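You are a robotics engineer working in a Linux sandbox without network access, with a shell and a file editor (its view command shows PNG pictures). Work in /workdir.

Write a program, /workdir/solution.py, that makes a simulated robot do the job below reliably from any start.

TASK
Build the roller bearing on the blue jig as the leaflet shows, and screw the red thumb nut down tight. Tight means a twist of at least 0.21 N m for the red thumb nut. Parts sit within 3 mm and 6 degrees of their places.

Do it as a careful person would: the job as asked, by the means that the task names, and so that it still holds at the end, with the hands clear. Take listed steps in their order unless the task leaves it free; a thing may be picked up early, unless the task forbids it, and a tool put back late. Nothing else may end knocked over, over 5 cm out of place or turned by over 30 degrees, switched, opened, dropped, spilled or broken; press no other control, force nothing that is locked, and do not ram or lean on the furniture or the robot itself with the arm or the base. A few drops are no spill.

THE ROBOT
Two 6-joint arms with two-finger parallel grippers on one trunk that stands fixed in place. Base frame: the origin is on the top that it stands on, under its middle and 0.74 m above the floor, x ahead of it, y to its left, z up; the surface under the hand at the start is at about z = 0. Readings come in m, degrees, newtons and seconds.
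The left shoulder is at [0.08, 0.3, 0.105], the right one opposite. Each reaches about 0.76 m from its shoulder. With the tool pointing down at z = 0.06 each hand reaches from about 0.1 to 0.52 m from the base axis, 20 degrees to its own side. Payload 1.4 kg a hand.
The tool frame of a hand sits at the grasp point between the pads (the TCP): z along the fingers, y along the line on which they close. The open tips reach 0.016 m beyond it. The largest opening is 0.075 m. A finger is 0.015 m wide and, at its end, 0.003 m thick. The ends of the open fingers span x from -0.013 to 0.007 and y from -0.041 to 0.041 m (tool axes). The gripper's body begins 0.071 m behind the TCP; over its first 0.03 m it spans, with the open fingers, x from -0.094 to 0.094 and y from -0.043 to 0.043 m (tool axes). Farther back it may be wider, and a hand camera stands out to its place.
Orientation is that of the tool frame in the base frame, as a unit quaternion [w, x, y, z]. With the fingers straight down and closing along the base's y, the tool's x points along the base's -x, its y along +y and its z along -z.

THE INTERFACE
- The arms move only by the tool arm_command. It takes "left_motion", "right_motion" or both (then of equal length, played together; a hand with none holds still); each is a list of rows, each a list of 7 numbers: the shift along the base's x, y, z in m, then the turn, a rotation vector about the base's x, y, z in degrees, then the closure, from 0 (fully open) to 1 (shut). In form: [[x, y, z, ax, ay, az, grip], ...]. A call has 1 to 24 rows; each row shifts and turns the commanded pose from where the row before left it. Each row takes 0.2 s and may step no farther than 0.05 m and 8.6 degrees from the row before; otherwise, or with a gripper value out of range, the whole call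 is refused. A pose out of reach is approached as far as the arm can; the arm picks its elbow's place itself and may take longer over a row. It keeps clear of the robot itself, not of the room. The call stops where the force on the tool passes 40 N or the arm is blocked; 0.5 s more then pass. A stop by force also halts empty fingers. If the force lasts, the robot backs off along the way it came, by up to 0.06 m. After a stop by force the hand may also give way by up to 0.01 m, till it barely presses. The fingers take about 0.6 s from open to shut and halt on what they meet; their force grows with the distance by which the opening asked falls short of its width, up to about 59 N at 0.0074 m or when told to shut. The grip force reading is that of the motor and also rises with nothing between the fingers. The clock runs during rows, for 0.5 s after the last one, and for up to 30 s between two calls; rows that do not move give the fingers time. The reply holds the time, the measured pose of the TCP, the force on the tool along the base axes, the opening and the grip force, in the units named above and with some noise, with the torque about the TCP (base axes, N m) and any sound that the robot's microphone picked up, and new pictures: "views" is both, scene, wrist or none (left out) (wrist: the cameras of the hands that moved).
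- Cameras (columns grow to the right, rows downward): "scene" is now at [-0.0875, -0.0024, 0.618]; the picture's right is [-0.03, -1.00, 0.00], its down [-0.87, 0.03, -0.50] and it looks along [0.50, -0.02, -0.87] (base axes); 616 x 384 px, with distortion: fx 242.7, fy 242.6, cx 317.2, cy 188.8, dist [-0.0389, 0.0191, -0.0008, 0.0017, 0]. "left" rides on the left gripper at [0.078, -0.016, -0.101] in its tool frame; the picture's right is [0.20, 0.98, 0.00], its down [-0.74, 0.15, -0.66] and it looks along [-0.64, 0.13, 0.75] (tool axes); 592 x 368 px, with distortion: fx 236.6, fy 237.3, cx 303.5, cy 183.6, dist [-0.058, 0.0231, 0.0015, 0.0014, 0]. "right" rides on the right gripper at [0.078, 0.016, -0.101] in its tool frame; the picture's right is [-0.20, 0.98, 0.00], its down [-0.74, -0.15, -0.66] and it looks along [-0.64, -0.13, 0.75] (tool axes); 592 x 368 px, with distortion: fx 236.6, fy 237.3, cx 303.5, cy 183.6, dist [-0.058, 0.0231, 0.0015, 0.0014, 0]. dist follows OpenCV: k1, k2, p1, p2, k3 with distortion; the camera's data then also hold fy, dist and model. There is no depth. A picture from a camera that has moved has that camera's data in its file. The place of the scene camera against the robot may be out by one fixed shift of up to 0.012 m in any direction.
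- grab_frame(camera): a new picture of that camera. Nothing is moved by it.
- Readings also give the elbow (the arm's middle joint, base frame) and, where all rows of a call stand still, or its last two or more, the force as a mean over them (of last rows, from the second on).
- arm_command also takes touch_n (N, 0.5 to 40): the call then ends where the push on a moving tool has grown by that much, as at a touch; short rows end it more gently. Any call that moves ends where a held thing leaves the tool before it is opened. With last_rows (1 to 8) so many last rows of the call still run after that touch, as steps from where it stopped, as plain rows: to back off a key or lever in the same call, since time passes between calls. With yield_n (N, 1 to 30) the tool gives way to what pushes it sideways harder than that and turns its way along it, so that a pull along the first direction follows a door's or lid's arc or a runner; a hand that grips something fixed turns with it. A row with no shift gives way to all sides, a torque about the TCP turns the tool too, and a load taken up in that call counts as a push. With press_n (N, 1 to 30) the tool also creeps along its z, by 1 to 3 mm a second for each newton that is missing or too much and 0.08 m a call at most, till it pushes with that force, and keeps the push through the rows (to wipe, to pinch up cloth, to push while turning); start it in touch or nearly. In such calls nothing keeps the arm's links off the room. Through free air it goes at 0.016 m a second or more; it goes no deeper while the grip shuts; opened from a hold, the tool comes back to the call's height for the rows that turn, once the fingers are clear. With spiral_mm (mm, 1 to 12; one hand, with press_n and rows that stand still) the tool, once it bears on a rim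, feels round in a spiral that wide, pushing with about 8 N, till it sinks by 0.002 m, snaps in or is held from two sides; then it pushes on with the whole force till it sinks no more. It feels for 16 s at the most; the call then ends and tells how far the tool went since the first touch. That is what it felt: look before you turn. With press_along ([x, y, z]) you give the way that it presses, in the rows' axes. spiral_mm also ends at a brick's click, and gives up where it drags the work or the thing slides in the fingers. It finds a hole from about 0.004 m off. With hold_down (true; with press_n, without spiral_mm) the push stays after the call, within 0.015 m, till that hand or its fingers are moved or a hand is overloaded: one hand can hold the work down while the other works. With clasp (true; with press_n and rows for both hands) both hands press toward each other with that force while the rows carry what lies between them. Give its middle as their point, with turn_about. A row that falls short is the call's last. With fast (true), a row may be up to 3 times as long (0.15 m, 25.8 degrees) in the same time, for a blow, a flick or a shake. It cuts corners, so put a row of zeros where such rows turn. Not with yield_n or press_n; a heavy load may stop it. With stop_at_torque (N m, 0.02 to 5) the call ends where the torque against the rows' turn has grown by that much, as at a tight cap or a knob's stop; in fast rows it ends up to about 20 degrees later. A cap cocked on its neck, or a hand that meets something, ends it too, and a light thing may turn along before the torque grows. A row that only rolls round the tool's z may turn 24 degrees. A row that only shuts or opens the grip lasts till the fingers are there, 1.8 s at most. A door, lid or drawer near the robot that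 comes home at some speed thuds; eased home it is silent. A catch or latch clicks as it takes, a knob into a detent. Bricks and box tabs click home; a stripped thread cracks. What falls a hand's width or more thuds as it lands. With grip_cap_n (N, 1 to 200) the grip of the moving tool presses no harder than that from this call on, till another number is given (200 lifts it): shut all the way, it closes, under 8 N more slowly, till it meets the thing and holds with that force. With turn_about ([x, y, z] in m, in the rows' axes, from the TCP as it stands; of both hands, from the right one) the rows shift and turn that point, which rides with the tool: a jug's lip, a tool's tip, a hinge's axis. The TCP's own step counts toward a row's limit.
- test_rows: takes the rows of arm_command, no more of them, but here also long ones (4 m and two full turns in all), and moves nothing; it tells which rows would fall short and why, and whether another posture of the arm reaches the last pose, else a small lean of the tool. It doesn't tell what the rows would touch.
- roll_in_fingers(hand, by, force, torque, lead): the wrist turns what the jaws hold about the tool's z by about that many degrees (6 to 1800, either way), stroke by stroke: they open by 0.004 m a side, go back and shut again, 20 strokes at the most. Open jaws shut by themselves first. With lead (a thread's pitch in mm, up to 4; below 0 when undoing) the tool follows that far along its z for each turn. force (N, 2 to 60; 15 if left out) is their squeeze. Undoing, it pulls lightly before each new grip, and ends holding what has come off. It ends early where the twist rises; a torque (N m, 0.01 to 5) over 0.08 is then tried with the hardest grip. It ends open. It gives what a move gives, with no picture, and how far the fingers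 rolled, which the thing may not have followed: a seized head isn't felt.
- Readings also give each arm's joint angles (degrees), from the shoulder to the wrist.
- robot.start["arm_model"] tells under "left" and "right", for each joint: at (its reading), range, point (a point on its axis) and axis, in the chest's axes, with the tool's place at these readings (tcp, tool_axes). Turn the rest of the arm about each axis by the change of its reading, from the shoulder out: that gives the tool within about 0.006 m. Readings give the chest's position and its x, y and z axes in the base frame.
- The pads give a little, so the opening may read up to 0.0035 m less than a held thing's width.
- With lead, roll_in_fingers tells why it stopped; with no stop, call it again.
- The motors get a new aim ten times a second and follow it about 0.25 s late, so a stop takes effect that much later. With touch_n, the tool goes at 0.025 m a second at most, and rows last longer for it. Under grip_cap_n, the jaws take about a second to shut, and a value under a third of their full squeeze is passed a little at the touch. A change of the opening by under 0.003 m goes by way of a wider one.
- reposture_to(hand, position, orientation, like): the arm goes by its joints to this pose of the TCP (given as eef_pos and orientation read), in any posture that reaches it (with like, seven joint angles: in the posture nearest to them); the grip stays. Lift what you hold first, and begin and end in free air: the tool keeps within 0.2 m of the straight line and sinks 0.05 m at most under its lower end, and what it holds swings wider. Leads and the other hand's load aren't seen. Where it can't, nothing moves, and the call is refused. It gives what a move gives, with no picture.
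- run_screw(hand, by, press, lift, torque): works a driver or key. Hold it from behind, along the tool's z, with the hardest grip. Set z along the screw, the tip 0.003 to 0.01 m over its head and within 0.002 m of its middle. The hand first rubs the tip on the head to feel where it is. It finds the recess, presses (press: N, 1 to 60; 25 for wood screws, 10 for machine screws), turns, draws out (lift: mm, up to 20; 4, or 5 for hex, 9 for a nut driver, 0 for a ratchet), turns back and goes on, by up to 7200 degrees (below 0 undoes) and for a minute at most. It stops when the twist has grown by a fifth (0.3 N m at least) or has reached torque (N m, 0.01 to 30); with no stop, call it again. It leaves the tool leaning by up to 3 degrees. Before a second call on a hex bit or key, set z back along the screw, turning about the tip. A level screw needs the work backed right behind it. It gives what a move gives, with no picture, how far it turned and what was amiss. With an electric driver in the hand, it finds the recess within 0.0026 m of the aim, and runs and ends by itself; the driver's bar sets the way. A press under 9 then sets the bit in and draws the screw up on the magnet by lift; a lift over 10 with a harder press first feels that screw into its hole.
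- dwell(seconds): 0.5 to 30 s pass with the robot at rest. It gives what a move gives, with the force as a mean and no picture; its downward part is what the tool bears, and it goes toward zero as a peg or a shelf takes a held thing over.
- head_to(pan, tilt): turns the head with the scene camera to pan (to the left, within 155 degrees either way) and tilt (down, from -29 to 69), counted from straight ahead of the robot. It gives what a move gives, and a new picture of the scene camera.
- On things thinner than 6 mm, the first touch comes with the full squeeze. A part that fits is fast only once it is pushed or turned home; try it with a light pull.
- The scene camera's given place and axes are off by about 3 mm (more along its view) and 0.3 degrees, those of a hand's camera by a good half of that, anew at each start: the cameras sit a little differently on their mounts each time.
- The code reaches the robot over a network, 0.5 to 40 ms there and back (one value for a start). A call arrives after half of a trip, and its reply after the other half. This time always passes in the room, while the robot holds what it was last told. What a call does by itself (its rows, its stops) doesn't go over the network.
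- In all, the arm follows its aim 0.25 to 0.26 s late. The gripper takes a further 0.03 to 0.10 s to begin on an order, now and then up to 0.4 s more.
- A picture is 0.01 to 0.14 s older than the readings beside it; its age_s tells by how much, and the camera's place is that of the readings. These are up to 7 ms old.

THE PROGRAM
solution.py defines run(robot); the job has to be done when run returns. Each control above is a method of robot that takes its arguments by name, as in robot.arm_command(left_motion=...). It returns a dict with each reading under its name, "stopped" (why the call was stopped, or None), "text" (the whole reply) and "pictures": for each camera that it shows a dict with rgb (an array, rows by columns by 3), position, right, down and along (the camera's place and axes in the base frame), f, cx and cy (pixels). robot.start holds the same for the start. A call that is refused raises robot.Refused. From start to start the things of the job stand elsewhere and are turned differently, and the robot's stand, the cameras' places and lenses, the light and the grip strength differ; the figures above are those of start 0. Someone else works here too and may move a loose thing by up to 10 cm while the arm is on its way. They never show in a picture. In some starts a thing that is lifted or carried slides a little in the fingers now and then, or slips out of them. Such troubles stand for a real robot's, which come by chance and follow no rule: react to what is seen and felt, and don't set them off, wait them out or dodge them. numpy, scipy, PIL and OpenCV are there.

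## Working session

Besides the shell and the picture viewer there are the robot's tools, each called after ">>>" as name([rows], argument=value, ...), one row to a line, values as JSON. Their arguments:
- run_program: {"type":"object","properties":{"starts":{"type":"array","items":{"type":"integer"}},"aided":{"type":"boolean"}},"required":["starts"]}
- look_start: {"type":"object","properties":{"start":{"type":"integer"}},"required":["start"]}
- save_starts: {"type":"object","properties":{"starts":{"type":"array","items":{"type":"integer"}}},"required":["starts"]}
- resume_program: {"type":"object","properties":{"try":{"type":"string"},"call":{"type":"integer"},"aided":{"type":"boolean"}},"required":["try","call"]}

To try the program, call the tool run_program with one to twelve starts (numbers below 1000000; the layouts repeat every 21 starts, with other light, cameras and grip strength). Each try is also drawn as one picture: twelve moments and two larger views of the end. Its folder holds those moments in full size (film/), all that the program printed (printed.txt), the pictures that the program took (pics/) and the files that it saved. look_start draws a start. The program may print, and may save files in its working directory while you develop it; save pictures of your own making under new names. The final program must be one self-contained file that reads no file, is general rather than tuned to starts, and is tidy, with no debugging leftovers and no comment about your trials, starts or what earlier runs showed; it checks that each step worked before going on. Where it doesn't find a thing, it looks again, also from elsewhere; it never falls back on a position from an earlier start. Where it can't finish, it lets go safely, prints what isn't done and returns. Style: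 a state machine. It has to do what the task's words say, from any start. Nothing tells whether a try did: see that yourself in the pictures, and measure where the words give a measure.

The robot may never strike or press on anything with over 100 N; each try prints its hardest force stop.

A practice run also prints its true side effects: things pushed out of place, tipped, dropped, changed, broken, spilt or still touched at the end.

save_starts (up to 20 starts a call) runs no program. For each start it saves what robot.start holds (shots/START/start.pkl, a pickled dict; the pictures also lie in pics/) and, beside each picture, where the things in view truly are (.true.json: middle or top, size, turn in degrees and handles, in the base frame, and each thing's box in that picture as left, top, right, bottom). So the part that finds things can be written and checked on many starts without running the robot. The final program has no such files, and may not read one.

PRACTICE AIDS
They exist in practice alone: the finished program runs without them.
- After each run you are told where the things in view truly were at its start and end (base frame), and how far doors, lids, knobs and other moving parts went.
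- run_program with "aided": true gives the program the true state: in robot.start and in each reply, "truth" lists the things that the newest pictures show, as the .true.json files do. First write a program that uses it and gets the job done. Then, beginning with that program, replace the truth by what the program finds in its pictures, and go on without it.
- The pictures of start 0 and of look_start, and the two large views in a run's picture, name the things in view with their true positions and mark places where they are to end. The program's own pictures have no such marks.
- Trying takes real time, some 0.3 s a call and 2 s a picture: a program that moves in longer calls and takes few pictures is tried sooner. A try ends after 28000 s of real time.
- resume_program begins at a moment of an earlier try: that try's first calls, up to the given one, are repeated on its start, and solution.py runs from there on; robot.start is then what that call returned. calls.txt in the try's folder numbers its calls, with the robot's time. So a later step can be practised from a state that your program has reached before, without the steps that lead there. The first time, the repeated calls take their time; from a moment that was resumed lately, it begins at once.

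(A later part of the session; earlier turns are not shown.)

```bash
cd /workdir && ls && wc -l src/*.py && cat build.py && cat exp/hook.py
```

```text
bak
build.py
callno.py
dev.py
ed.py
exp
mont.py
pics
runs
shots
solution.py
src
start0
sum.py
tr.sh
v
   202 src/a_kin.py
    76 src/b_view.py
   170 src/c_fit.py
   215 src/d_shapes.py
   107 src/e_survey.py
    40 src/f_body.py
   118 src/g_space.py
   148 src/h_arm.py
   144 src/i_calib.py
   128 src/j_parts.py
   160 src/k_hand.py
   179 src/l_bench.py
   280 src/m_plan.py
   441 src/n_job.py
  2408 total
"""python3 build.py [final] [resume=runs/x/jobN.pkl] [state=name] [stop=expr] [extra=file]"""
import sys,glob,re
o=dict(a.split('=',1) if '=' in a else (a,1) for a in sys.argv[1:])
s=''.join(open(f).read() for f in sorted(glob.glob('/workdir/src/*.py')))
if 'final' not in o:
    job=s[s.index("# ---- states"):]; states=[n for n in re.findall(r"    def (\w+)\(self\):",job) if re.search(r"self\.%s\b(?![(.])"%n,s[s.index("class Job"):]) or n=="begin"]; states=[n for n in states if n not in ('entry',)]
    if 'extra' in o: s+=open(o['extra']).read()
    s+=f"\nSTATES={states!r}\nSAVE=('choose','carry','line_up','insert','screw','recover','grasp','set_down','release')\nRESUME={('/workdir/'+o['resume']) if 'resume' in o else None!r}\nRESUME_STATE={o.get('state')!r}\nSTOP={'lambda job,name: '+o['stop'] if 'stop' in o else None}\n"+open('/workdir/exp/hook.py').read()
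    print(states)
compile(s,'solution.py','exec'); open('/workdir/solution.py','w').write(s); print(len(s.splitlines()),'lines')


# ======================= development hook (not part of the final program) =======================
import io, os, pickle, sys, time, traceback
np.set_printoptions(precision=2, suppress=True, linewidth=200)
_G = globals()
_LOG = open('trace.txt', 'w')
_S = {'calls': 0, 'robot': None, 'job': None, 'views': 0, 'reply': None, 'fits': [], 'state': ''}
def log(*a):
    r = _S['reply']; print(f"[{_S['calls']:3d} {r['time_s'] if r else 0:6.1f}]", *a, file=_LOG, flush=True)
class _Pk(pickle.Pickler):
    def persistent_id(self, o):
        if o is _S['robot']: return 'robot'
        if isinstance(o, (type, type(log), Kind)):
            for k, v in _G.items():
                if v is o and getattr(o, '__module__', __name__) == __name__: return k
        if isinstance(o, dict) and 'pictures' in o and o is not _S['reply']: return ('small', {k: v for k, v in o.items() if k not in ('pictures', 'truth', 'text')})
class _Up(pickle.Unpickler):
    def persistent_load(self, k): return _S['robot'] if k == 'robot' else k[1] if isinstance(k, tuple) else _G[k]
class _Robot:
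    def __init__(self, r): self._r = r; self.start = r.start; self.Refused = r.Refused
    def __getattr__(self, name):
        f = getattr(self._r, name)
        def call(*a, **k):
            t = time.time(); r = f(*a, **k); _S['calls'] += 1
            if 'time_s' in r: _S['reply'] = r
            h = k.get('hand') or ('left' if 'left_motion' in k else 'right' if 'right_motion' in k else None)
            if h and h + '_eef_pos' in r:
                log('   ', name, h, len(k.get(h + '_motion', [])), 'p', np.array(r[h + '_eef_pos']) * 1e3, 'w %.1f' % (r[h + '_gripper_width'] * 1e3), 'F', r[h + '_ft_force'], 'T', r[h + '_ft_torque'][2],
                    *(['STOP', r['stopped']] if r.get('stopped') else []), *[(x, r[x]) for x in r if 'sound' in x or 'heard' in x], '%.1fs' % (time.time() - t))
            else: log('   ', name, k)
            return r
        return call
def _wrap(cls, name, after=None, before=None):
    f = getattr(cls, name) if cls else _G[name]
    def g(*a, **k):
        b = before(*a, **k) if before else None
        r = f(*a, **k)
        if after: after(r, b, *a, **k)
        return r
    g.__name__ = name
    setattr(cls, name, g) if cls else _G.__setitem__(name, g)
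def _fit(r, b, view, shape, pose, *a, **k):
    who = sys._getframe(2).f_code.co_name
    if who == 'check_mount' and _S['calls']: return
    if who in ('fit_part', 'find_slab', 'find_leaflet') and not (who == 'fit_part' and sys._getframe(3).f_code.co_name == 'refresh' and _S['job'].move and flat_distance(pose.p, _S['job'].move.part.pose.p) < 0.005): return
    d = pose.twist_to(r.pose); nm = getattr(shape, '__name__', 'filled_cage')
    if r.count or who != 'sight': log('      fit', who, nm, 'sup %.2f n %d' % (r.support, r.count), 'd', d[:3] * 1e3, d[3:] / DEG)
    view.__dict__.setdefault('fits', []).append((who, nm, pose, r.pose, view.pose, r.support))
def _flush():
    for n, view, extra in _S['fits']:
        with open(f'view{n:03d}.pkl', 'wb') as f:
            d = {k: v for k, v in view.__dict__.items() if k not in ('raw', 'rgb', 'hidden')}
            d['raw8'] = cv2.imencode('.png', (view.raw * 255).round().astype(np.uint8))[1]; d['hid8'] = cv2.imencode('.png', view.hidden)[1]
            d['gain'] = view.rgb.sum((0, 1)) / view.raw.sum((0, 1)); d.update(extra); _Pk(f).dump(d)
    _S['fits'] = []
def _look(view, b, job, *a, **k):
    h = job.hand; n = _S['calls']; _flush()
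    _S['fits'].append((n, view, dict(hand=h.name, state=h.arm.state, tool=h.tool, held=h.held, kind=h.part and h.part.kind, jig=job.bench.jig, opening=h.arm.opening, phase=_S['state'],
                                     built=[(p.kind, p.pose) for p in job.bench.built], truth=_S['reply'].get('truth'))))
    m = h.eye.tool(*h.arm.state).twist_to(h.tool); log('      look bias', m[:3] * 1e3, m[3:] / DEG)
def _swung(r, b, hand, point, goal):
    log('      swung', r[[1, 3, 4]] / DEG, 'part-goal', (point - goal) * 1e3, *(['tilt', hand.part_pose.R[:2, 2] / DEG] if hand.part else []), 'q', hand.arm.q / DEG)
def _follow(r, b, arm, legs, *a, **k):
    with open('follow.pkl', 'ab') as f: pickle.dump((_S['state'], arm.name, r, arm.q, arm.load, arm.learnt, k.get('settle', a[1] if len(a) > 1 else 1), legs[-1][1], arm.lead(*r)), f)
    log('      miss', (arm.links - legs[-1][0]) / DEG, 'mm', (forward(arm.name, arm.links).p - forward(arm.name, legs[-1][0]).p) * 1e3)
def _trim(r, b, arm, links, tol): log('      trim miss', ((arm.links - links) / DEG)[[1, 3, 4]])
def _move(m, b, *a):
    log('   move', m and (m.hand.name, m.part.kind.name, m.part.pose.p * 1e3, 'pitch %.0f' % (np.arcsin(m.grip.R[0, 2]) / DEG), 'cost %.2f' % m.cost, 'q', m.pick.above / DEG, 'direct', m.direct), 'cpu %.1f' % (time.process_time() - b))
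def _hold(r, b, hand, view, standing=False):
    held = hand.held; log('      held', r, held.p * 1e3, held.R[:, 2] / DEG, 'vs plan', (held @ _S['job'].move.grip).p * 1e3)
_wrap(None, 'fit_outline', _fit); _wrap(Job, 'look', _look); _wrap(Hand, 'swung', _swung); _wrap(Arm, 'follow', _follow); _wrap(Arm, 'trim', _trim)
_wrap(Planner, 'next_move', _move, lambda *a: time.process_time()); _wrap(Hand, 'measure_held', _hold)
def _state(name):
    f = getattr(Job, name)
    def g(self):
        _flush(); _S['state'] = name; b = self.bench
        log('==', name, len(b.built) if b else '', *([[(p.kind.name[:3], *(p.pose.p[:2] * 1e3).round().astype(int).tolist()) for p in b.loose]] if b and _S.get('last') == 'survey' else []))
        if name == 'choose' and b.built: log('   built', [(p.kind.name[:3], p.pose.p[:2] * 1e3, round(p.pose.yaw / DEG, 1)) for p in b.built[:2]], 'jig', b.jig.p * 1e3, round(b.jig.yaw / DEG, 1))
        _S['last'] = name
        if name in SAVE:
            with open(f"job{_S['calls']:03d}.pkl", 'wb') as fh: _Pk(fh).dump((self, name, _S['calls']))
        if STOP and STOP(self, name) or not RESUME and _S['reply']['time_s'] > 1350: log('hook stop'); return None
        return f(self)
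    g.__name__ = name; setattr(Job, name, g)
_src = open(__file__).read() if '__file__' in _G else ''
for _n in STATES: _state(_n)
_print = print
def print(*a, **k):
    if 'file' not in k: log('PRINT', *a)
    _print(*a, **k)
def run(robot):
    _S['robot'] = robot = _Robot(robot); _S['reply'] = robot.start
    try:
        if RESUME:
            job, name, _S['calls'] = _Up(open(RESUME, 'rb')).load()
            if 'PATCH' in _G: PATCH(job)
            name = RESUME_STATE or name
        else: job, name = Job(robot), 'begin'
        _S['job'] = job; job.run(getattr(job, name))
    except Exception:
        log(traceback.format_exc()); _print(traceback.format_exc()[-900:])
    _flush(); log('end'); _print('calls', _S['calls'], 'built', len(_S['job'].bench.built))
```

```bash
cd /workdir && cat src/a_kin.py src/b_view.py src/c_fit.py
```

```text
"""Build the roller bearing on the blue jig and screw the red thumb nut tight.

The head camera finds the parts; the hand cameras measure each of them, the
part in the fingers and the jig from close by.  The job is a state machine
(class Job).  Lengths are in m and angles in radians unless a name says else.
"""
from dataclasses import dataclass
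from functools import partial
from itertools import islice, product

import cv2
import numpy as np
from scipy import ndimage
from scipy.spatial.transform import Rotation

MM = 1e-3
DEG = np.pi / 180
UP = np.array([0.0, 0.0, 1.0])

# --------------------------------------------------------------------------
# Poses and kinematics
# --------------------------------------------------------------------------


def rot_x(a):
    c, s = np.cos(a), np.sin(a)
    return np.array([[1, 0, 0], [0, c, -s], [0, s, c]])


def rot_y(a):
    c, s = np.cos(a), np.sin(a)
    return np.array([[c, 0, s], [0, 1, 0], [-s, 0, c]])


def rot_z(a):
    c, s = np.cos(a), np.sin(a)
    return np.array([[c, -s, 0], [s, c, 0], [0, 0, 1]])


def rot_vec(v):
    return cv2.Rodrigues(np.asarray(v, float))[0]


def vec_of(rot):
    return Rotation.from_matrix(rot).as_rotvec()


def wrap(a, period=2 * np.pi):
    return (a + period / 2) % period - period / 2


def unit(v):
    return v / (np.linalg.norm(v, axis=-1, keepdims=True) + 1e-12)


def heading(a):
    return np.array([np.cos(a), np.sin(a), 0.0])


def flat_distance(a, b):
    return float(np.hypot(a[0] - b[0], a[1] - b[1]))


class Pose:
    """A frame: its origin p and its axes, the columns of R."""

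    def __init__(self, p=(0, 0, 0), R=None):
        self.p = np.array(p, float)
        self.R = np.eye(3) if R is None else R

    def __matmul__(self, other):
        return Pose(self.p + self.R @ other.p, self.R @ other.R)

    def inv(self):
        return Pose(-self.R.T @ self.p, self.R.T)

    def to_world(self, points):
        return points @ self.R.T + self.p

    def to_local(self, points):
        return (points - self.p) @ self.R

    def shifted(self, step):
        return Pose(self.p + step, self.R)

    def nudged(self, twist):
        """Shifted by twist[:3] and turned about its origin by twist[3:]."""
        return Pose(self.p + twist[:3], rot_vec(twist[3:]) @ self.R)

    def twist_to(self, other):
        return np.r_[other.p - self.p, vec_of(other.R @ self.R.T)]

    @property
    def yaw(self):
        return float(np.arctan2(self.R[1, 0], self.R[0, 0]))

    @property
    def tilt(self):
        return float(np.arccos(np.clip(self.R[2, 2], -1, 1)))


FINGERS_DOWN = np.diag([-1.0, 1.0, -1.0])
FLANGE_TO_TOOL = np.array([[0, 0, 1.0], [0, 1, 0], [-1, 0, 0]])
WRIST_TO_TCP = np.array([0.044, 0.0, 0.1663])
SIDE = {"left": 1, "right": -1}
UPPER_ARM, FOREARM, WRIST_LINK = 0.264, np.array([0.245, 0.0, 0.06]), 0.074


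def tool_axes(yaw, pitch=0.0, roll=0.0):
    """Fingers down, the camera looking along yaw; pitch tips them that way."""
    return rot_z(yaw) @ rot_y(-pitch) @ rot_x(roll) @ FINGERS_DOWN


def arm_base(hand):
    return np.array([0.06, 0.3 * SIDE[hand], 0.105])


def arm_chain(hand, q):
    """The tool's pose and the places of shoulder, elbow and both wrist joints."""
    R = rot_z(q[0])
    shoulder = arm_base(hand) + R[:, 0] * 0.02
    R = R @ rot_y(q[1])
    elbow = shoulder + R[:, 2] * UPPER_ARM
    R = R @ rot_y(q[2])
    wrist = elbow + R @ FOREARM
    R = R @ rot_y(q[3])
    swivel = wrist + R[:, 0] * WRIST_LINK
    R = R @ rot_z(q[4]) @ rot_x(q[5]) @ FLANGE_TO_TOOL
    return Pose(swivel + R @ WRIST_TO_TCP, R), (shoulder, elbow, wrist, swivel)


def forward(hand, q):
    return arm_chain(hand, q)[0]


def inverse(hand, tool):
    """The elbow-up joint angles for a pose of the tool; None if it is too far."""
    w = tool.p - tool.R @ WRIST_TO_TCP - arm_base(hand)
    swing = np.arctan2(w[1], w[0])
    m = rot_z(-swing) @ tool.R @ FLANGE_TO_TOOL.T
    dip = np.arctan2(-m[2, 0], m[0, 0])
    r = np.hypot(w[0], w[1]) - 0.02 - WRIST_LINK * np.cos(dip)
    z = w[2] + WRIST_LINK * np.sin(dip)
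    d = np.hypot(r, z)
    c = (UPPER_ARM ** 2 + d * d - FOREARM @ FOREARM) / (2 * UPPER_ARM * d)
    if abs(c) > 1:
        return None
    lean = np.arctan2(r, z) - np.arccos(c)
    rise = np.arctan2(z - UPPER_ARM * np.cos(lean), r - UPPER_ARM * np.sin(lean))
    bend = np.arctan2(FOREARM[2], FOREARM[0]) - rise - lean
    return np.array([swing, lean, bend, dip - lean - bend,
                     np.arcsin(np.clip(m[1, 0], -1, 1)), np.arctan2(-m[1, 2], m[1, 1])])


def joint_twists(hand, q, point):
    """How each joint (a column) shifts a point that rides on the tool, and turns the tool."""
    tool, (shoulder, elbow, wrist, swivel) = arm_chain(hand, q)
    across = heading(q[0] + np.pi / 2)
    axes = np.array([UP, across, across, across, np.cross(unit(swivel - wrist), across), tool.R[:, 2]])
    places = np.array([arm_base(hand), shoulder, elbow, wrist, swivel, swivel])
    return np.vstack([np.cross(axes, point - places).T, axes.T])


NO_LOAD = (0.0, np.zeros(3))


def weight_torques(hand, q, load=NO_LOAD):
    """Roughly what the links and a load (mass, place in the hand) put on each joint, in N m."""
    tool, (shoulder, elbow, wrist, swivel) = arm_chain(hand, q)
    lumps = np.array([(shoulder + elbow) / 2, (elbow + wrist) / 2, (wrist + swivel) / 2,
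                      swivel + tool.R @ [0.01, 0, 0.06], tool.to_world(load[1])])
    carried = np.triu(np.ones((6, 5)), -1)
    carried[5, 3] = 1
    weights = carried * [1.4, 1.0, 0.45, 1.2, load[0]] * 9.81
    twists = joint_twists(hand, q, np.zeros(3))
    return -(weights * (twists[2][:, None] + np.cross(twists[3:].T[:, None], lumps)[..., 2])).sum(1)


def joints_of_reply(hand, reply):
    """The joint angles that agree best with all of an arm's rounded readings."""
    a, s, turn = reply[hand + "_joint angles"], SIDE[hand], reply[hand + "_orientation"]
    q = np.array([-s * a[0], a[1], a[3] - 90, a[4], s * (a[5] - 90), -s * a[6]]) * DEG
    told = Pose(reply[hand + "_eef_pos"], Rotation.from_quat([*turn[1:], turn[0]]).as_matrix())
    tool = forward(hand, q)
    slope = np.vstack([joint_twists(hand, q, tool.p), np.eye(6)])
    miss = np.r_[tool.twist_to(told), np.zeros(6)]
    weight = 1 / np.repeat([0.1 * MM, 0.05 * DEG, 0.035 * DEG, 0.035 * DEG], 3)
    return q + np.linalg.lstsq(slope * weight[:, None], miss * weight, rcond=None)[0]


def reading_of_joints(hand, q):
    s, d = SIDE[hand], q / DEG
    return [float(v) for v in (-s * d[0], d[1], 0, d[2] + 90, d[3], 90 + s * d[4], -s * d[5])]


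JOINT_LOW = np.array([-140, -60, -70, -88, -88, -118]) * DEG
JOINT_HIGH = np.array([140, 110, 85, 88, 88, 118]) * DEG


def joint_room(q):
    """How far the nearest joint is from its end; below zero past it."""
    return -1.0 if q is None else float(np.minimum(q - JOINT_LOW, JOINT_HIGH - q).min())


# --------------------------------------------------------------------------
# Pictures
# --------------------------------------------------------------------------

BENCH_GREEN = np.array([0.50, 0.66, 0.555])


class View:
    """A picture with its camera; colours are balanced on the green bench."""

    def __init__(self, picture, pose=None):
        self.focal = np.array([picture["f"], picture.get("fy", picture["f"])])
        self.middle = np.array([picture["cx"], picture["cy"]])
        self.dist = np.array(picture.get("dist", np.zeros(5)), float)
        axes = np.array([picture["right"], picture["down"], picture["along"]]).T
        self.told = Pose(picture["position"], Rotation.from_matrix(axes).as_matrix())
        self.pose = pose or self.told
        self.raw = np.asarray(picture["rgb"], np.float32) / 255
        self.height, self.width = self.raw.shape[:2]
        self.hidden = np.zeros((self.height, self.width), np.uint8)
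        self.rgb = self.raw

    def bench_colour(self):
        """The commonest greenish colour where the picture shows the bench's plane."""
        v, u = np.mgrid[2:self.height:4, 2:self.width:4].reshape(2, -1)
        rays = self.rays(np.c_[u, v])
        colours = self.raw[v, u][(rays[:, 2] < -0.5 * np.linalg.norm(rays, axis=1))] + 0.01
        ratio = np.log(colours[:, 1:2] / colours[:, ::2])
        green = (ratio.sum(1) > 0.2) & (ratio.min(1) > -0.02) & (ratio.max(1) < 0.7)
        green &= (colours[:, 1] > 0.2) & (colours[:, 1] < 0.97)
        return np.median(colours[green], axis=0) if green.sum() > 200 else None

    def balance(self, bench):
        self.rgb = self.raw * (BENCH_GREEN / bench).astype(np.float32)
        return self

    def project(self, points, pose=None):
        c = (pose or self.pose).to_local(points)
        depth = np.maximum(c[..., 2], 1e-3)
        x, y = c[..., 0] / depth, c[..., 1] / depth
        k1, k2, p1, p2, k3 = self.dist
        r = np.minimum(x * x + y * y, 4.0)
        g = 1 + r * (k1 + r * (k2 + r * k3))
        return np.stack([x * g + 2 * p1 * x * y + p2 * (r + 2 * x * x),
                         y * g + 2 * p2 * x * y + p1 * (r + 2 * y * y)], -1) * self.focal + self.middle

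    def rays(self, pixels):
        seen = (np.asarray(pixels, float) - self.middle) / self.focal
        true = cv2.undistortPoints(seen.reshape(-1, 1, 2), np.eye(3), self.dist).reshape(-1, 2)
        return np.c_[true, np.ones(len(true))] @ self.pose.R.T

    def on_plane(self, pixels, z):
        rays = self.rays(pixels)
        return self.pose.p + rays * ((z - self.pose.p[2]) / np.minimum(rays[:, 2], -1e-6))[:, None]

    def shows(self, pixels, margin=2):
        """Which pixels lie in the picture and are not covered by the robot."""
        u, v = pixels[..., 0], pixels[..., 1]
        inside = (u >= margin) & (u < self.width - 1 - margin) & (v >= margin) & (v < self.height - 1 - margin)
        u, v = np.where(inside, u + 0.5, 0).astype(int), np.where(inside, v + 0.5, 0).astype(int)
        return inside & (self.hidden[v, u] == 0)

    def sample(self, pixels, smooth=False):
        """The colours at pixels, an array of rows by columns by 2."""
        return cv2.remap(self.rgb, pixels.astype(np.float32), None,
                         cv2.INTER_CUBIC if smooth else cv2.INTER_LINEAR, borderMode=cv2.BORDER_REPLICATE)

    def hide(self, corners, margin=2):
        """Mark the convex body with these corners as covering the picture."""
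        corners = corners[self.pose.to_local(corners)[:, 2] > 0.01]
        if len(corners) >= 3:
            hull = cv2.convexHull(np.clip(self.project(corners), -3000, 3000).round().astype(np.int32))
            cv2.fillConvexPoly(self.hidden, hull, 1)
            cv2.polylines(self.hidden, [hull], True, 1, 2 * margin + 1)


# --------------------------------------------------------------------------
# Fitting outlines to pictures
# --------------------------------------------------------------------------


class Outline:
    """Edge points of a body, the way along the edge and out of it at each, and a
    cue: the colour weights by which the inside should exceed the outside, or
    zeros if any change of colour will do."""

    def __init__(self, points, along, out, cue):
        self.points = np.asarray(points, float).reshape(-1, 3)
        self.along, self.out, self.cue = (np.broadcast_to(a, self.points.shape) for a in (along, out, cue))

    def fields(self):
        return self.points, self.along, self.out, self.cue

    def __add__(self, other):
        return joined([self, other])

    def __getitem__(self, keep):
        return Outline(*(a[keep] for a in self.fields()))

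    def __len__(self):
        return len(self.points)

    def cued(self, cue):
        return Outline(self.points, self.along, self.out, cue)

    def moved(self, pose):
        return Outline(pose.to_world(self.points), self.along @ pose.R.T, self.out @ pose.R.T, self.cue)


def joined(outlines):
    return Outline(*(np.vstack(parts) for parts in zip(*(outline.fields() for outline in outlines))))


def circle_edge(radius, z, cue, count, bore=False, start=0.0, span=2 * np.pi):
    a = start + (np.arange(count) + 0.5) * span / count
    out = np.c_[np.cos(a), np.sin(a), 0 * a]
    return Outline(out * radius + UP * z, np.cross(UP, out), -out if bore else out, cue)


def line_edge(a, b, out, cue, count):
    a, b = np.array(a, float), np.array(b, float)
    return Outline(a + np.outer((np.arange(count) + 0.5) / count, b - a), unit(b - a), np.array(out, float), cue)


def behind(points, eye, tube, margin=0.0):
    """Which points a tube (bore, radius, foot, top) about the z axis hides from the eye."""
    bore, radius, foot, top = tube
    d = eye - points
    dz = np.where(np.abs(d[:, 2]) < 1e-9, 1e-9, d[:, 2])
    ends = np.sort(np.c_[foot - margin - points[:, 2], top + margin - points[:, 2]] / dz[:, None], axis=1).clip(0, 1)
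    nearest = -(points[:, :2] * d[:, :2]).sum(1) / ((d[:, :2] ** 2).sum(1) + 1e-12)
    steps = np.c_[ends, np.clip(nearest, ends[:, 0], ends[:, 1])]
    r = np.linalg.norm(points[:, None, :2] + steps[..., None] * d[:, None, :2], axis=2)
    return (ends[:, 1] > ends[:, 0]) & (r[:, 2] < radius + margin) & (r.max(1) > bore - margin)


def in_picture(view, edges):
    """Pixels and outward normals of edges that are given in the base frame."""
    pixels = view.project(edges.points)
    along = unit(view.project(edges.points + 1e-4 * edges.along) - pixels)
    normal = np.c_[along[:, 1], -along[:, 0]]
    out = view.project(edges.points + 1e-4 * edges.out) - pixels
    return pixels, normal * np.where((normal * out).sum(1) < 0, -1, 1)[:, None]


def contrast(step, cue):
    return np.where(cue.any(-1), (step * cue).sum(-1), 0.6 * np.linalg.norm(step, axis=-1))


def edge_steps(view, pixels, normal, cue, reach):
    """Where along each normal the cued colour step lies, and how strong it is."""
    pitch = 0.25
    along = np.arange(-reach - 1, reach + 1.01, pitch)
    colour = view.sample(pixels[:, None] + normal[:, None] * along[None, :, None], True)
    step, along = contrast(colour[:, :-6] - colour[:, 6:], cue[:, None]), along[3:-3]
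    peak = (step[:, 1:-1] >= step[:, :-2]) & (step[:, 1:-1] > step[:, 2:])
    k = (np.where(peak, step[:, 1:-1], 0) * (1 - 0.4 * (along[1:-1] / reach) ** 2)).argmax(1) + 1
    rows = np.arange(len(k))
    a, b, c = step[rows, k - 1], step[rows, k], step[rows, k + 1]
    shift = np.clip((a - c) / np.minimum(2 * (a - 2 * b + c), -1e-9), -1, 1)
    return along[k] + pitch * shift, np.where(peak[rows, k - 1], b, 0)


FAINT_STEP, CLEAR_STEP = 0.025, 0.10


def match_scores(view, edges, shifts, gap=1.2):
    """How well edges in the base frame match the picture after each of the shifts."""
    normal = in_picture(view, edges)[1] * gap
    pixels = view.project(edges.points[None] + shifts[:, None])
    step = contrast(view.sample(pixels - normal) - view.sample(pixels + normal), edges.cue)
    seen = view.shows(pixels)
    return (np.tanh(step / CLEAR_STEP) * seen).sum(1) / np.maximum(seen.sum(1), 0.5 * len(edges))


def grid_shifts(radius, pitch, a=(1.0, 0, 0), b=(0, 1.0, 0)):
    steps = np.arange(-np.ceil(radius / pitch), np.ceil(radius / pitch) + 1) * pitch
    i, j = (g.ravel() for g in np.meshgrid(steps, steps))
    keep = np.hypot(i, j) <= radius + 0.5 * pitch
    return np.outer(i[keep], a) + np.outer(j[keep], b)


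class Fit:
    """A body's pose as one picture shows it; support is the share of its visible
    edges that were found, information the weight of the twist about pivot."""

    def __init__(self, pose, support=0.0, count=0, information=None, edges=None):
        self.pose, self.support, self.count, self.information, self.edges = pose, support, count, information, edges


def fit_outline(view, shape, pose, spread, search=0.0, prior=None, pivot=None, covers=(), reaches=(3, 2, 1.5, 1.5), slack=0.0):
    """Fit shape (eye -> Outline, in the body's frame) to a view, starting at pose.

    spread holds the doubt about the prior pose (shift, then turn about pivot, in
    the base frame, or a matrix whose columns are the doubtful twists); search
    is how far to look sideways first; covers are (pose, tube) that hide edges;
    slack is how far an edge may seem to lie from its place, as a chamfer does.
    """
    prior = prior or pose
    pivot = Pose(prior.p if pivot is None else pivot)
    spread = np.diag(spread) if np.ndim(spread) == 1 else spread

    def edges_at(body):
        edges = shape(body.to_local(view.pose.p)).moved(body)
        for frame, tube in covers:
            edges = edges[~behind(frame.to_local(edges.points), frame.to_local(view.pose.p), tube, 1.5 * MM)]
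        return edges

    def body_at(twist):
        return pivot.nudged(twist) @ pivot.inv() @ prior

    edges = edges_at(pose)
    if len(edges) < 6:
        return Fit(pose)
    if search:
        pixel = np.linalg.norm(edges.points.mean(0) - view.pose.p) / view.focal[0]
        shifts = grid_shifts(search, max(pixel, search / 25))
        scores = match_scores(view, edges[::1 + len(edges) // 150], shifts)
        pose = pose.shifted(shifts[np.argmax(scores - 0.1 * (shifts ** 2).sum(1) / search ** 2)])
    x = np.linalg.lstsq(spread, pivot.twist_to(pose @ prior.inv() @ pivot), rcond=1e-6)[0]
    for reach in reaches:
        body = body_at(spread @ x)
        edges = edges_at(body)
        if len(edges) >= 6:
            pixels, normal = in_picture(view, edges)
            seen = view.shows(pixels)
            edges, pixels, normal = edges[seen], pixels[seen], normal[seen]
        if len(edges) < 6:
            return Fit(pose)
        offset, strength = edge_steps(view, pixels, normal, edges.cue, reach)
        trust = np.clip((strength - FAINT_STEP) / (CLEAR_STEP - FAINT_STEP), 0, 1)
        lever = edges.points - (pivot.p + (spread @ x)[:3])
        pull = np.stack([((view.project(edges.points + 1e-5 * e) - pixels) * normal).sum(1) / 1e-5 for e in np.eye(3)], 1)
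        slope = np.c_[pull, np.cross(lever, pull)]
        jacobian, step = slope @ spread, np.zeros(len(x))
        noise = 0.25 * np.sqrt(max(1.0, len(edges) / 30))
        for width in (reach, reach / 2, 0.5, 0.4):
            weight = trust / (1 + ((offset - jacobian @ step) / width) ** 2) / noise ** 2
            step = np.linalg.solve(jacobian.T @ (weight[:, None] * jacobian) + np.eye(len(x)),
                                   jacobian.T @ (weight * offset) - x)
        x = x + step
    found = (strength > FAINT_STEP) & (np.abs(offset - jacobian @ step) < np.maximum(0.8, slack * np.linalg.norm(pull, axis=1)))
    return Fit(body_at(spread @ x), float(found.mean()), int(found.sum()),
               slope.T @ (weight[:, None] * slope), edges)
```

```bash
cd /workdir && cat src/d_shapes.py src/e_survey.py src/f_body.py
```

```text
# --------------------------------------------------------------------------
# What the things look like.  Each frame has its origin in the middle of the
# thing's foot; a tube is (bore, radius, foot, top).
# --------------------------------------------------------------------------

STEEL = np.array([1.0, -0.9, 0.5])
DARK = np.array([-0.3, -0.4, -0.3])
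BLACK = np.array([0.5, -1.4, 0.5])
BLUE = np.array([-0.1, -0.9, 1.0])
BRASS = np.array([0.8, 0.1, -0.9])
ORANGE = np.array([0.9, -0.3, -0.6])
RED = np.array([0.6, -0.6, 0.0])
BRIGHT = np.array([0.5, -0.2, 0.6])
ANY = np.zeros(3)
PAPER = np.array([0.8, -0.5, 0.3])

PLATE_HALF, PLATE_TOP = 70 * MM, 12 * MM
POST = (0.0, 21.9 * MM, PLATE_TOP, 56.5 * MM)
STUD = (0.0, 4 * MM, POST[3], 81 * MM)
TRAY_HALF, TRAY_PITCH, TRAY_HOLE = np.array([64.4, 85.6]) * MM, 42 * MM, 7.7 * MM
LEAFLET_HALF, LEAFLET_SLANT, LEAFLET_LEAN, LEAFLET_DEPTH = 0.217, 0.31, 30 * DEG, 0.19
POCKETS = 12
POCKET_STEP = 2 * np.pi / POCKETS
PITCH_RADIUS, POCKET_RADIUS = 36.75 * MM, 8.4 * MM
CAGE_BASE = (33.2 * MM, 41.5 * MM, 0.0, 5 * MM)
CAGE_TOP = 26 * MM


def unhidden(edges, eye, tubes):
    for tube in tubes:
        edges = edges[~behind(edges.points, eye, tube, -0.5 * MM)]
    return edges


def near_half(radius, z, cue, count, eye, far=False, bore=False, span=0.85):
    """The arc of a circle that is turned toward the eye, or the rest of it."""
    half = np.arccos(min(radius / max(np.hypot(eye[0], eye[1]), 1e-6), 1.0))
    half = (np.pi - half if far else half) * span
    return circle_edge(radius, z, cue, count, bore, np.arctan2(eye[1], eye[0]) + far * np.pi - half, 2 * half)


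def flanks(radius, foot, top, cue, count, eye):
    """The two lines along which a cylinder's side turns away from the eye."""
    half = np.arccos(min(radius / max(np.hypot(eye[0], eye[1]), 1e-6), 1.0))
    a, b = (heading(np.arctan2(eye[1], eye[0]) + s * half) for s in (-1, 1))
    return (line_edge(a * radius + UP * foot, a * radius + UP * top, a, cue, count)
            + line_edge(b * radius + UP * foot, b * radius + UP * top, b, cue, count))


def slab_shape(half, cue, eye):
    edges = []
    for k in range(4):
        out, side = heading(k * np.pi / 2), heading((k + 1) * np.pi / 2) * (half[1 - k % 2] - 5 * MM)
        near = eye @ out > half[k % 2]
        middle = out * (half[k % 2] - 0.4 * MM) + UP * 0.9 * MM if near else out * half[k % 2] + UP * (PLATE_TOP - 0.5 * MM)
        edges.append(line_edge(middle - side, middle + side, out, cue, 30))
    return joined(edges)


def plate_shape(eye):
    return unhidden(slab_shape([PLATE_HALF] * 2, BLUE, eye), eye, [(0.0, POST[1] + 3 * MM, 0.0, POST[3] + 3 * MM)])


def jig_shape(eye):
    post = (near_half(POST[1] - 0.4 * MM, POST[3] - 1.6 * MM, DARK, 24, eye, far=True)
            + flanks(POST[1], POST[2] + 8 * MM, POST[3] - 3 * MM, DARK, 8, eye))
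    return plate_shape(eye) + post[~behind(post.points, eye, STUD, 1.5 * MM)]


def tray_shape(eye):
    hole = circle_edge(TRAY_HOLE, PLATE_TOP, np.array([0.7, 0.3, 0.0]), 12, bore=True)
    holes = [hole.moved(Pose(np.array([i, j, 0]) * TRAY_PITCH)) for i in (-1, 0, 1) for j in (-1.5, -0.5, 0.5, 1.5)]
    return joined(holes + [slab_shape(TRAY_HALF, ORANGE, eye)])


def leaflet_corners():
    rise = np.array([np.sin(LEAFLET_LEAN), 0, np.cos(LEAFLET_LEAN)]) * LEAFLET_SLANT
    left, right = np.array([0, LEAFLET_HALF, 0]), np.array([0, -LEAFLET_HALF, 0])
    return np.array([left, right, right + rise, left + rise, left + [LEAFLET_DEPTH, 0, 0], right + [LEAFLET_DEPTH, 0, 0]])


def leaflet_shape(eye):
    left, right, top_right, top_left = leaflet_corners()[:4]
    return (line_edge(left, right, (-1, 0, 0), PAPER, 40)
            + line_edge(right, (right + top_right) / 2, (0, -1, 0), PAPER, 12)
            + line_edge(left, (left + top_left) / 2, (0, 1, 0), PAPER, 12))


def finger_shape(opening):
    edges = []
    for s in (1, -1):
        def at(x, y, z):
            return np.array([x * MM, s * (opening / 2 + y * MM), z * MM])
        edges += [line_edge(at(-8.8, 0, 12), at(-24.5, 0, -8), (0, -s, 0), DARK, 14),
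                  line_edge(at(6.33, 3.36, 10), at(6.33, 6.55, -8), (0, s, 0), DARK, 14),
                  line_edge(at(5.58, 0.8, 16), at(5.58, 1.8, 16), UP, DARK, 3)]
    return joined(edges)


FINGER_SECTIONS = np.array([(16.5, -3, 6, 2.5), (11, -10, 6.5, 3.3), (-12, -28, 7, 7), (-52, -52, 9, 24), (-71, -62, 9, 24)]) * MM


def finger_blocks(opening):
    """The corners of the convex pieces of both fingers, in the tool's frame."""
    return [np.array([(x, s * (opening / 2 + y), z) for z, x0, x1, thick in FINGER_SECTIONS[k:k + 2]
                      for x in (x0, x1) for y in (0, thick)])
            for s in (1, -1) for k in range(len(FINGER_SECTIONS) - 1)]


def block(x, y, z):
    return np.array([(a, b, c) for a in x for b in y for c in z], float)


HAND_BODY = block((-0.094, 0.012), (-0.066, 0.066), (-0.13, -0.066))


def in_cage(points):
    r = np.hypot(points[..., 0], points[..., 1])
    turn = wrap(np.arctan2(points[..., 1], points[..., 0]), POCKET_STEP)
    in_pocket = r * r + PITCH_RADIUS ** 2 - 2 * r * PITCH_RADIUS * np.cos(turn) < POCKET_RADIUS ** 2
    return (r > CAGE_BASE[0]) & (r < CAGE_BASE[1]) & ((points[..., 2] <= CAGE_BASE[3]) | ~in_pocket)


def prong_corner(radius, sign):
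    """A corner of the prong that stands on the x axis."""
    pocket = np.arccos((radius ** 2 + PITCH_RADIUS ** 2 - POCKET_RADIUS ** 2) / (2 * radius * PITCH_RADIUS))
    return radius * heading(sign * (POCKET_STEP / 2 - pocket))


def cage_shape(eye):
    """The cage's outline against what lies behind it; a pocket lies on its x axis."""
    bore, radius, _, floor = CAGE_BASE
    top = UP * CAGE_TOP
    edges = [near_half(radius, 0.0, BRASS, 40, eye), near_half(radius, floor, BRASS, 40, eye, far=True),
             near_half(bore, floor, BRASS, 40, eye, bore=True)]
    for k in range(POCKETS):
        frame = Pose(R=rot_z((k + 0.5) * POCKET_STEP))
        corners = frame.to_world(np.array([prong_corner(r, s) for r in (bore, radius) for s in (-1, 1)]))
        aside = unit(np.cross(UP, corners.mean(0) - eye))
        for s in (-1, 1):
            corner = corners[np.argmax(corners @ aside * s)]
            edges.append(line_edge(corner + UP * (floor + 2 * MM), corner + top, aside * s, BRASS, 7))
        edges.append(line_edge(corners[0] + top, corners[1] + top, -frame.R[:, 0], BRASS, 2))
        edges.append(line_edge(corners[2] + top, corners[3] + top, frame.R[:, 0], BRASS, 4))
    edges = joined(edges)
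    beside = edges.points + 1.5 * MM * edges.out
    levels = (np.linspace(0, CAGE_TOP, 19)[:, None] - beside[:, 2]) / (eye[2] - beside[:, 2])
    return edges[~in_cage(beside + levels[..., None] * (eye - beside)).any(0)]


def filled_cage_shape(pockets, eye):
    """The cage on the jig, by its foot, the tops of its prongs and those of the rollers in these pockets."""
    places = [Pose(heading(k * POCKET_STEP) * PITCH_RADIUS, rot_z(k * POCKET_STEP)) for k in range(POCKETS)]
    top = joined([circle_edge(7.8 * MM, CAGE_TOP, BRASS, 4, True, s * np.pi / 2 - 0.45, 0.9) for s in (1, -1)])
    edges = joined([near_half(CAGE_BASE[1], 0.0, BRASS, 40, eye)] + [top.moved(place) for place in places]
                   + [circle_edge(CAGE_BASE[1], CAGE_TOP, BRASS, 3, False, (k + 0.5) * POCKET_STEP - 0.08, 0.16) for k in range(POCKETS)])
    rollers = [places[k].shifted(places[k].R[:, 0] * 0.25 * MM + UP * CAGE_BASE[3]) for k in pockets]
    for roller in rollers:
        edges = edges[~behind(roller.to_local(edges.points), roller.to_local(eye), (0.0, 7.5 * MM, 0.0, 25 * MM), 0.3 * MM)]
    return joined([edges] + [roller_shape(eye)[::2].moved(roller) for roller in rollers])


def inner_ring_shape(eye):
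    flange = unhidden(near_half(32.2 * MM, 4.7 * MM, STEEL, 20, eye, span=0.7), eye, [(0, 29.3 * MM, 0, 31 * MM)])
    return flange + circle_edge(28.5 * MM, 30.7 * MM, STEEL, 48) + circle_edge(22.6 * MM, 30.3 * MM, STEEL, 40, bore=True)


def angle_ring_shape(eye):
    return near_half(32.2 * MM, 4.5 * MM, STEEL, 40, eye, span=1.3) + circle_edge(22.5 * MM, 13.5 * MM, STEEL, 40, bore=True)


def outer_ring_shape(eye):
    return circle_edge(49.5 * MM, 35.5 * MM, STEEL, 72) + circle_edge(44.4 * MM, 35 * MM, STEEL, 72, bore=True)


def roller_shape(eye):
    return circle_edge(7.27 * MM, 24.4 * MM, STEEL, 24)


def held_roller_shape(eye):
    """In the fingers a roller mirrors them and the jig, so only its silhouette is of use."""
    return (near_half(7.55 * MM, 24.25 * MM, ANY, 16, eye, far=True, span=0.8) + flanks(7.55 * MM, 2 * MM, 20 * MM, ANY, 10, eye)
            + near_half(7.55 * MM, 0.75 * MM, ANY, 20, eye, span=0.95))


def fallen_roller_shape(eye):
    """A roller that lies along the x axis; its end faces and its underside mirror the bench."""
    radius, half = 7.5 * MM, 12 * MM
    lying = Pose(UP * radius, rot_y(np.pi / 2))
    eye = lying.to_local(eye)
    top = np.pi + wrap(np.arctan2(eye[1], eye[0]) - np.pi) / 2
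    arc = circle_edge(radius, 0.0, BRIGHT, 8, start=top - 0.9, span=1.8)
    ends = [Outline(arc.points + UP * s * half, arc.along, UP * s, BRIGHT) for s in (-1, 1)]
    return joined(ends + [flanks(radius - 0.5 * MM, -half + MM, half - MM, BRIGHT, 10, eye)]).moved(lying)


def disc_shape(eye):
    return near_half(27 * MM, 9 * MM, BLACK, 40, eye, far=True, span=1) + near_half(27 * MM, 2 * MM, BLACK, 24, eye)


def close_disc_shape(eye):
    """Over the jig anything may lie behind the disc."""
    return disc_shape(eye).cued(ANY)


def nut_shape(eye):
    return (near_half(14.9 * MM, 15.9 * MM, STEEL, 30, eye, far=True, span=1) + near_half(14.9 * MM, 2.3 * MM, RED, 16, eye)
            + circle_edge(4.2 * MM, 15.9 * MM, -DARK, 14, bore=True))


def close_nut_shape(eye):
    """Over the jig only its colour sets the nut off."""
    return nut_shape(eye).cued(RED)


# --------------------------------------------------------------------------
# Finding things on the bench
# --------------------------------------------------------------------------


def ramp(x, low, high):
    return np.clip((x - low) / (high - low), 0, 1)


class Plan:
    """A view laid flat on the level z, with soft maps of what colour each cell is."""

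    def __init__(self, view, z, middle=(0.4, 0.0), half=(0.52, 0.78), cell=2 * MM):
        self.z, self.cell = z, cell
        self.corner = np.array(middle[:2]) - half
        x, y = (self.corner[k] + cell * np.arange(int(2 * half[k] / cell) + 1) for k in (0, 1))
        self.points = np.stack(np.broadcast_arrays(x[:, None], y[None, :], z), -1)
        pixels = view.project(self.points)
        self.seen = view.shows(pixels) & (view.pose.to_local(self.points)[..., 2] > 0.03)
        self.rgb = view.sample(pixels)
        r, g, b = np.moveaxis(np.log(self.rgb + 0.03), -1, 0)
        self.light = self.rgb.mean(2)
        self.green, self.blue, self.warm, self.red = g - (r + b) / 2, b - g, r - b, r - g

    def bench(self):
        return ramp(self.green, 0.03, 0.12) * ramp(self.warm, 0.3, 0.12) * ramp(self.blue, 0.05, -0.05)

    def kernel(self, inside, reach):
        """A mean over the cells for which inside(x, y) holds."""
        t = np.arange(-int(reach / self.cell) - 1, int(reach / self.cell) + 2) * self.cell
        mask = inside(t[:, None], t[None, :]).astype(np.float32)
        return mask / mask.sum()

    def ring(self, bore, radius):
        return self.kernel(lambda x, y: (np.hypot(x, y) >= bore) & (np.hypot(x, y) <= radius), radius)

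    def total(self, layer, kernel):
        return cv2.filter2D((layer * self.seen).astype(np.float32), -1, kernel, borderType=cv2.BORDER_CONSTANT)

    def mean(self, layer, kernel, least=0.5):
        """The mean of layer under the kernel, pulled to zero where too little of it is seen."""
        return self.total(layer, kernel) / np.maximum(self.total(1, kernel), least)

    def peaks(self, score, least, apart, most):
        size = 2 * int(apart / self.cell) + 1
        i, j = np.nonzero((score >= least) & (score == ndimage.maximum_filter(score, size)))
        order = np.argsort(-score[i, j])[:most]
        return [(self.points[a, b] * [1, 1, 0], float(score[a, b])) for a, b in zip(i[order], j[order])]


ON_BENCH = np.array([10 * MM, 10 * MM, 0.1 * MM, 0.001, 0.001, 0.1])


def find_slab(view, shape, layer_of, radius, turn):
    """The best pose of a coloured plate whose outline repeats after turn."""
    plan = Plan(view, PLATE_TOP, cell=4 * MM)
    layer = layer_of(plan)
    score = plan.mean(layer, plan.ring(0.02, radius)) * (0.3 + plan.mean(plan.bench(), plan.ring(1.5 * radius, 1.8 * radius)))
    best = None
    for place, _ in plan.peaks(score, 0.2, 0.06, 3):
        shifts, tries = grid_shifts(0.024, 2 * MM), []
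        for yaw in np.arange(0, turn, 3 * DEG):
            pose = Pose(place, rot_z(yaw))
            scores = match_scores(view, shape(pose.to_local(view.pose.p))[::2].moved(pose), shifts)
            tries.append((scores.max(), yaw, shifts[scores.argmax()]))
        _, yaw, shift = max(tries, key=lambda t: t[0])
        fit = fit_outline(view, shape, Pose(place + shift, rot_z(yaw)), ON_BENCH, reaches=(2, 1.5, 1.5))
        if fit.support > 0.6 and (best is None or fit.count > best.count):
            best = fit
    return best and upright(best.pose)


def upright(pose, z=0.0):
    return Pose([pose.p[0], pose.p[1], z], rot_z(pose.yaw))


def find_jig(view):
    return find_slab(view, jig_shape, lambda p: ramp(p.blue, 0.0, 0.2) * ramp(p.warm, -0.1, -0.3), 0.066, np.pi / 2)


def find_tray(view):
    return find_slab(view, tray_shape, lambda p: ramp(p.warm, 0.3, 0.6) * ramp(p.red, 0.0, 0.15), 0.066, np.pi)


def find_leaflet(view, jig):
    """The leaflet's pose: its foot is a long border between bench and paper that faces the jig."""
    plan = Plan(view, 0.0, cell=6 * MM)
    bench = plan.bench()
    paper = ramp(plan.green, 0.12, 0.05) * ramp(plan.light, 0.4, 0.55)
    best = (0.0, None)
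    for yaw in np.arange(-120, 120, 3) * DEG:
        def band(near, far, inner, outer):
            def inside(x, y):
                ahead, aside = x * np.cos(yaw) + y * np.sin(yaw), np.abs(y * np.cos(yaw) - x * np.sin(yaw))
                return (ahead >= near) & (ahead <= far) & (aside >= inner) & (aside <= outer)
            return plan.kernel(inside, outer + 0.02)
        score = (plan.mean(paper, band(0.003, 0.03, 0, LEAFLET_HALF)) * plan.mean(bench, band(-0.03, -0.003, 0, LEAFLET_HALF))
                 * (1 - 0.5 * plan.mean(paper, band(0.003, 0.03, LEAFLET_HALF + 0.01, LEAFLET_HALF + 0.05), 0.1)))
        offset = plan.points - jig.p
        score *= (offset @ heading(yaw) > 0.08) & (np.linalg.norm(offset, axis=2) < 0.4)
        if score.max() > best[0]:
            best = (score.max(), Pose(plan.points[np.unravel_index(score.argmax(), score.shape)], rot_z(yaw)))
    if best[0] < 0.3:
        return None
    return upright(fit_outline(view, leaflet_shape, best[1], ON_BENCH * [2, 2, 1, 1, 1, 1], search=0.03).pose)


# --------------------------------------------------------------------------
# The robot's own body
# --------------------------------------------------------------------------

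TRUNK_FOOT, TRUNK_RADIUS, SHOULDER_ROOM = 0.062, 0.03, 0.075
TRUNK_AXIS = np.array([(0.0, 0.0, 0.04), (-0.11, 0.0, 0.45)])
CAMERA_BLOCK = block((0.05, 0.1), (-0.035, 0.035), (-0.135, -0.085))
SPHERE = unit(np.array([(a, b, c) for a in (-1, 0, 1) for b in (-1, 0, 1) for c in (-1, 0, 1) if a or b or c], float))


def arm_capsules(hand, q):
    """The links from the bench to the hand as (end, end, radius)."""
    tool, (shoulder, elbow, wrist, swivel) = arm_chain(hand, q)
    base = arm_base(hand)
    bulge = rot_z(q[0]) @ rot_y(q[1] + q[2]) @ (UP * FOREARM[2])
    return [(base * [1, 1, 0.2], base, 0.05), (shoulder, elbow, 0.043), (elbow, elbow + bulge, 0.056),
            (elbow + bulge, wrist, 0.04), (wrist, swivel, 0.046), (swivel, swivel + tool.R[:, 2] * 0.06, 0.04)]


def hide_hand(view, tool, opening, margin=2):
    for corners in finger_blocks(opening) + [HAND_BODY]:
        view.hide(tool.to_world(corners), margin)


def hide_arm(view, hand, q, opening):
    for a, b, radius in arm_capsules(hand, q):
        view.hide(np.vstack([a + SPHERE * radius, b + SPHERE * radius]), 1)
    tool = forward(hand, q)
    hide_hand(view, tool, opening, 4)
    view.hide(tool.to_world(np.vstack([CAMERA_BLOCK, HAND_BODY[HAND_BODY[:, 2] < -0.1]])))


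def hide_stand(view):
    """The trunk, and the plates on which the arms stand."""
    view.hide(SPHERE * [TRUNK_FOOT, TRUNK_FOOT, 0.02] + UP * 0.02)
    view.hide(np.vstack([SPHERE * TRUNK_RADIUS + end for end in TRUNK_AXIS]))
    for hand in SIDE:
        view.hide(block((-0.04, 0.04), (-0.103, 0.103), (0, 0.005)) + arm_base(hand) * [1, 1, 0], 1)
```

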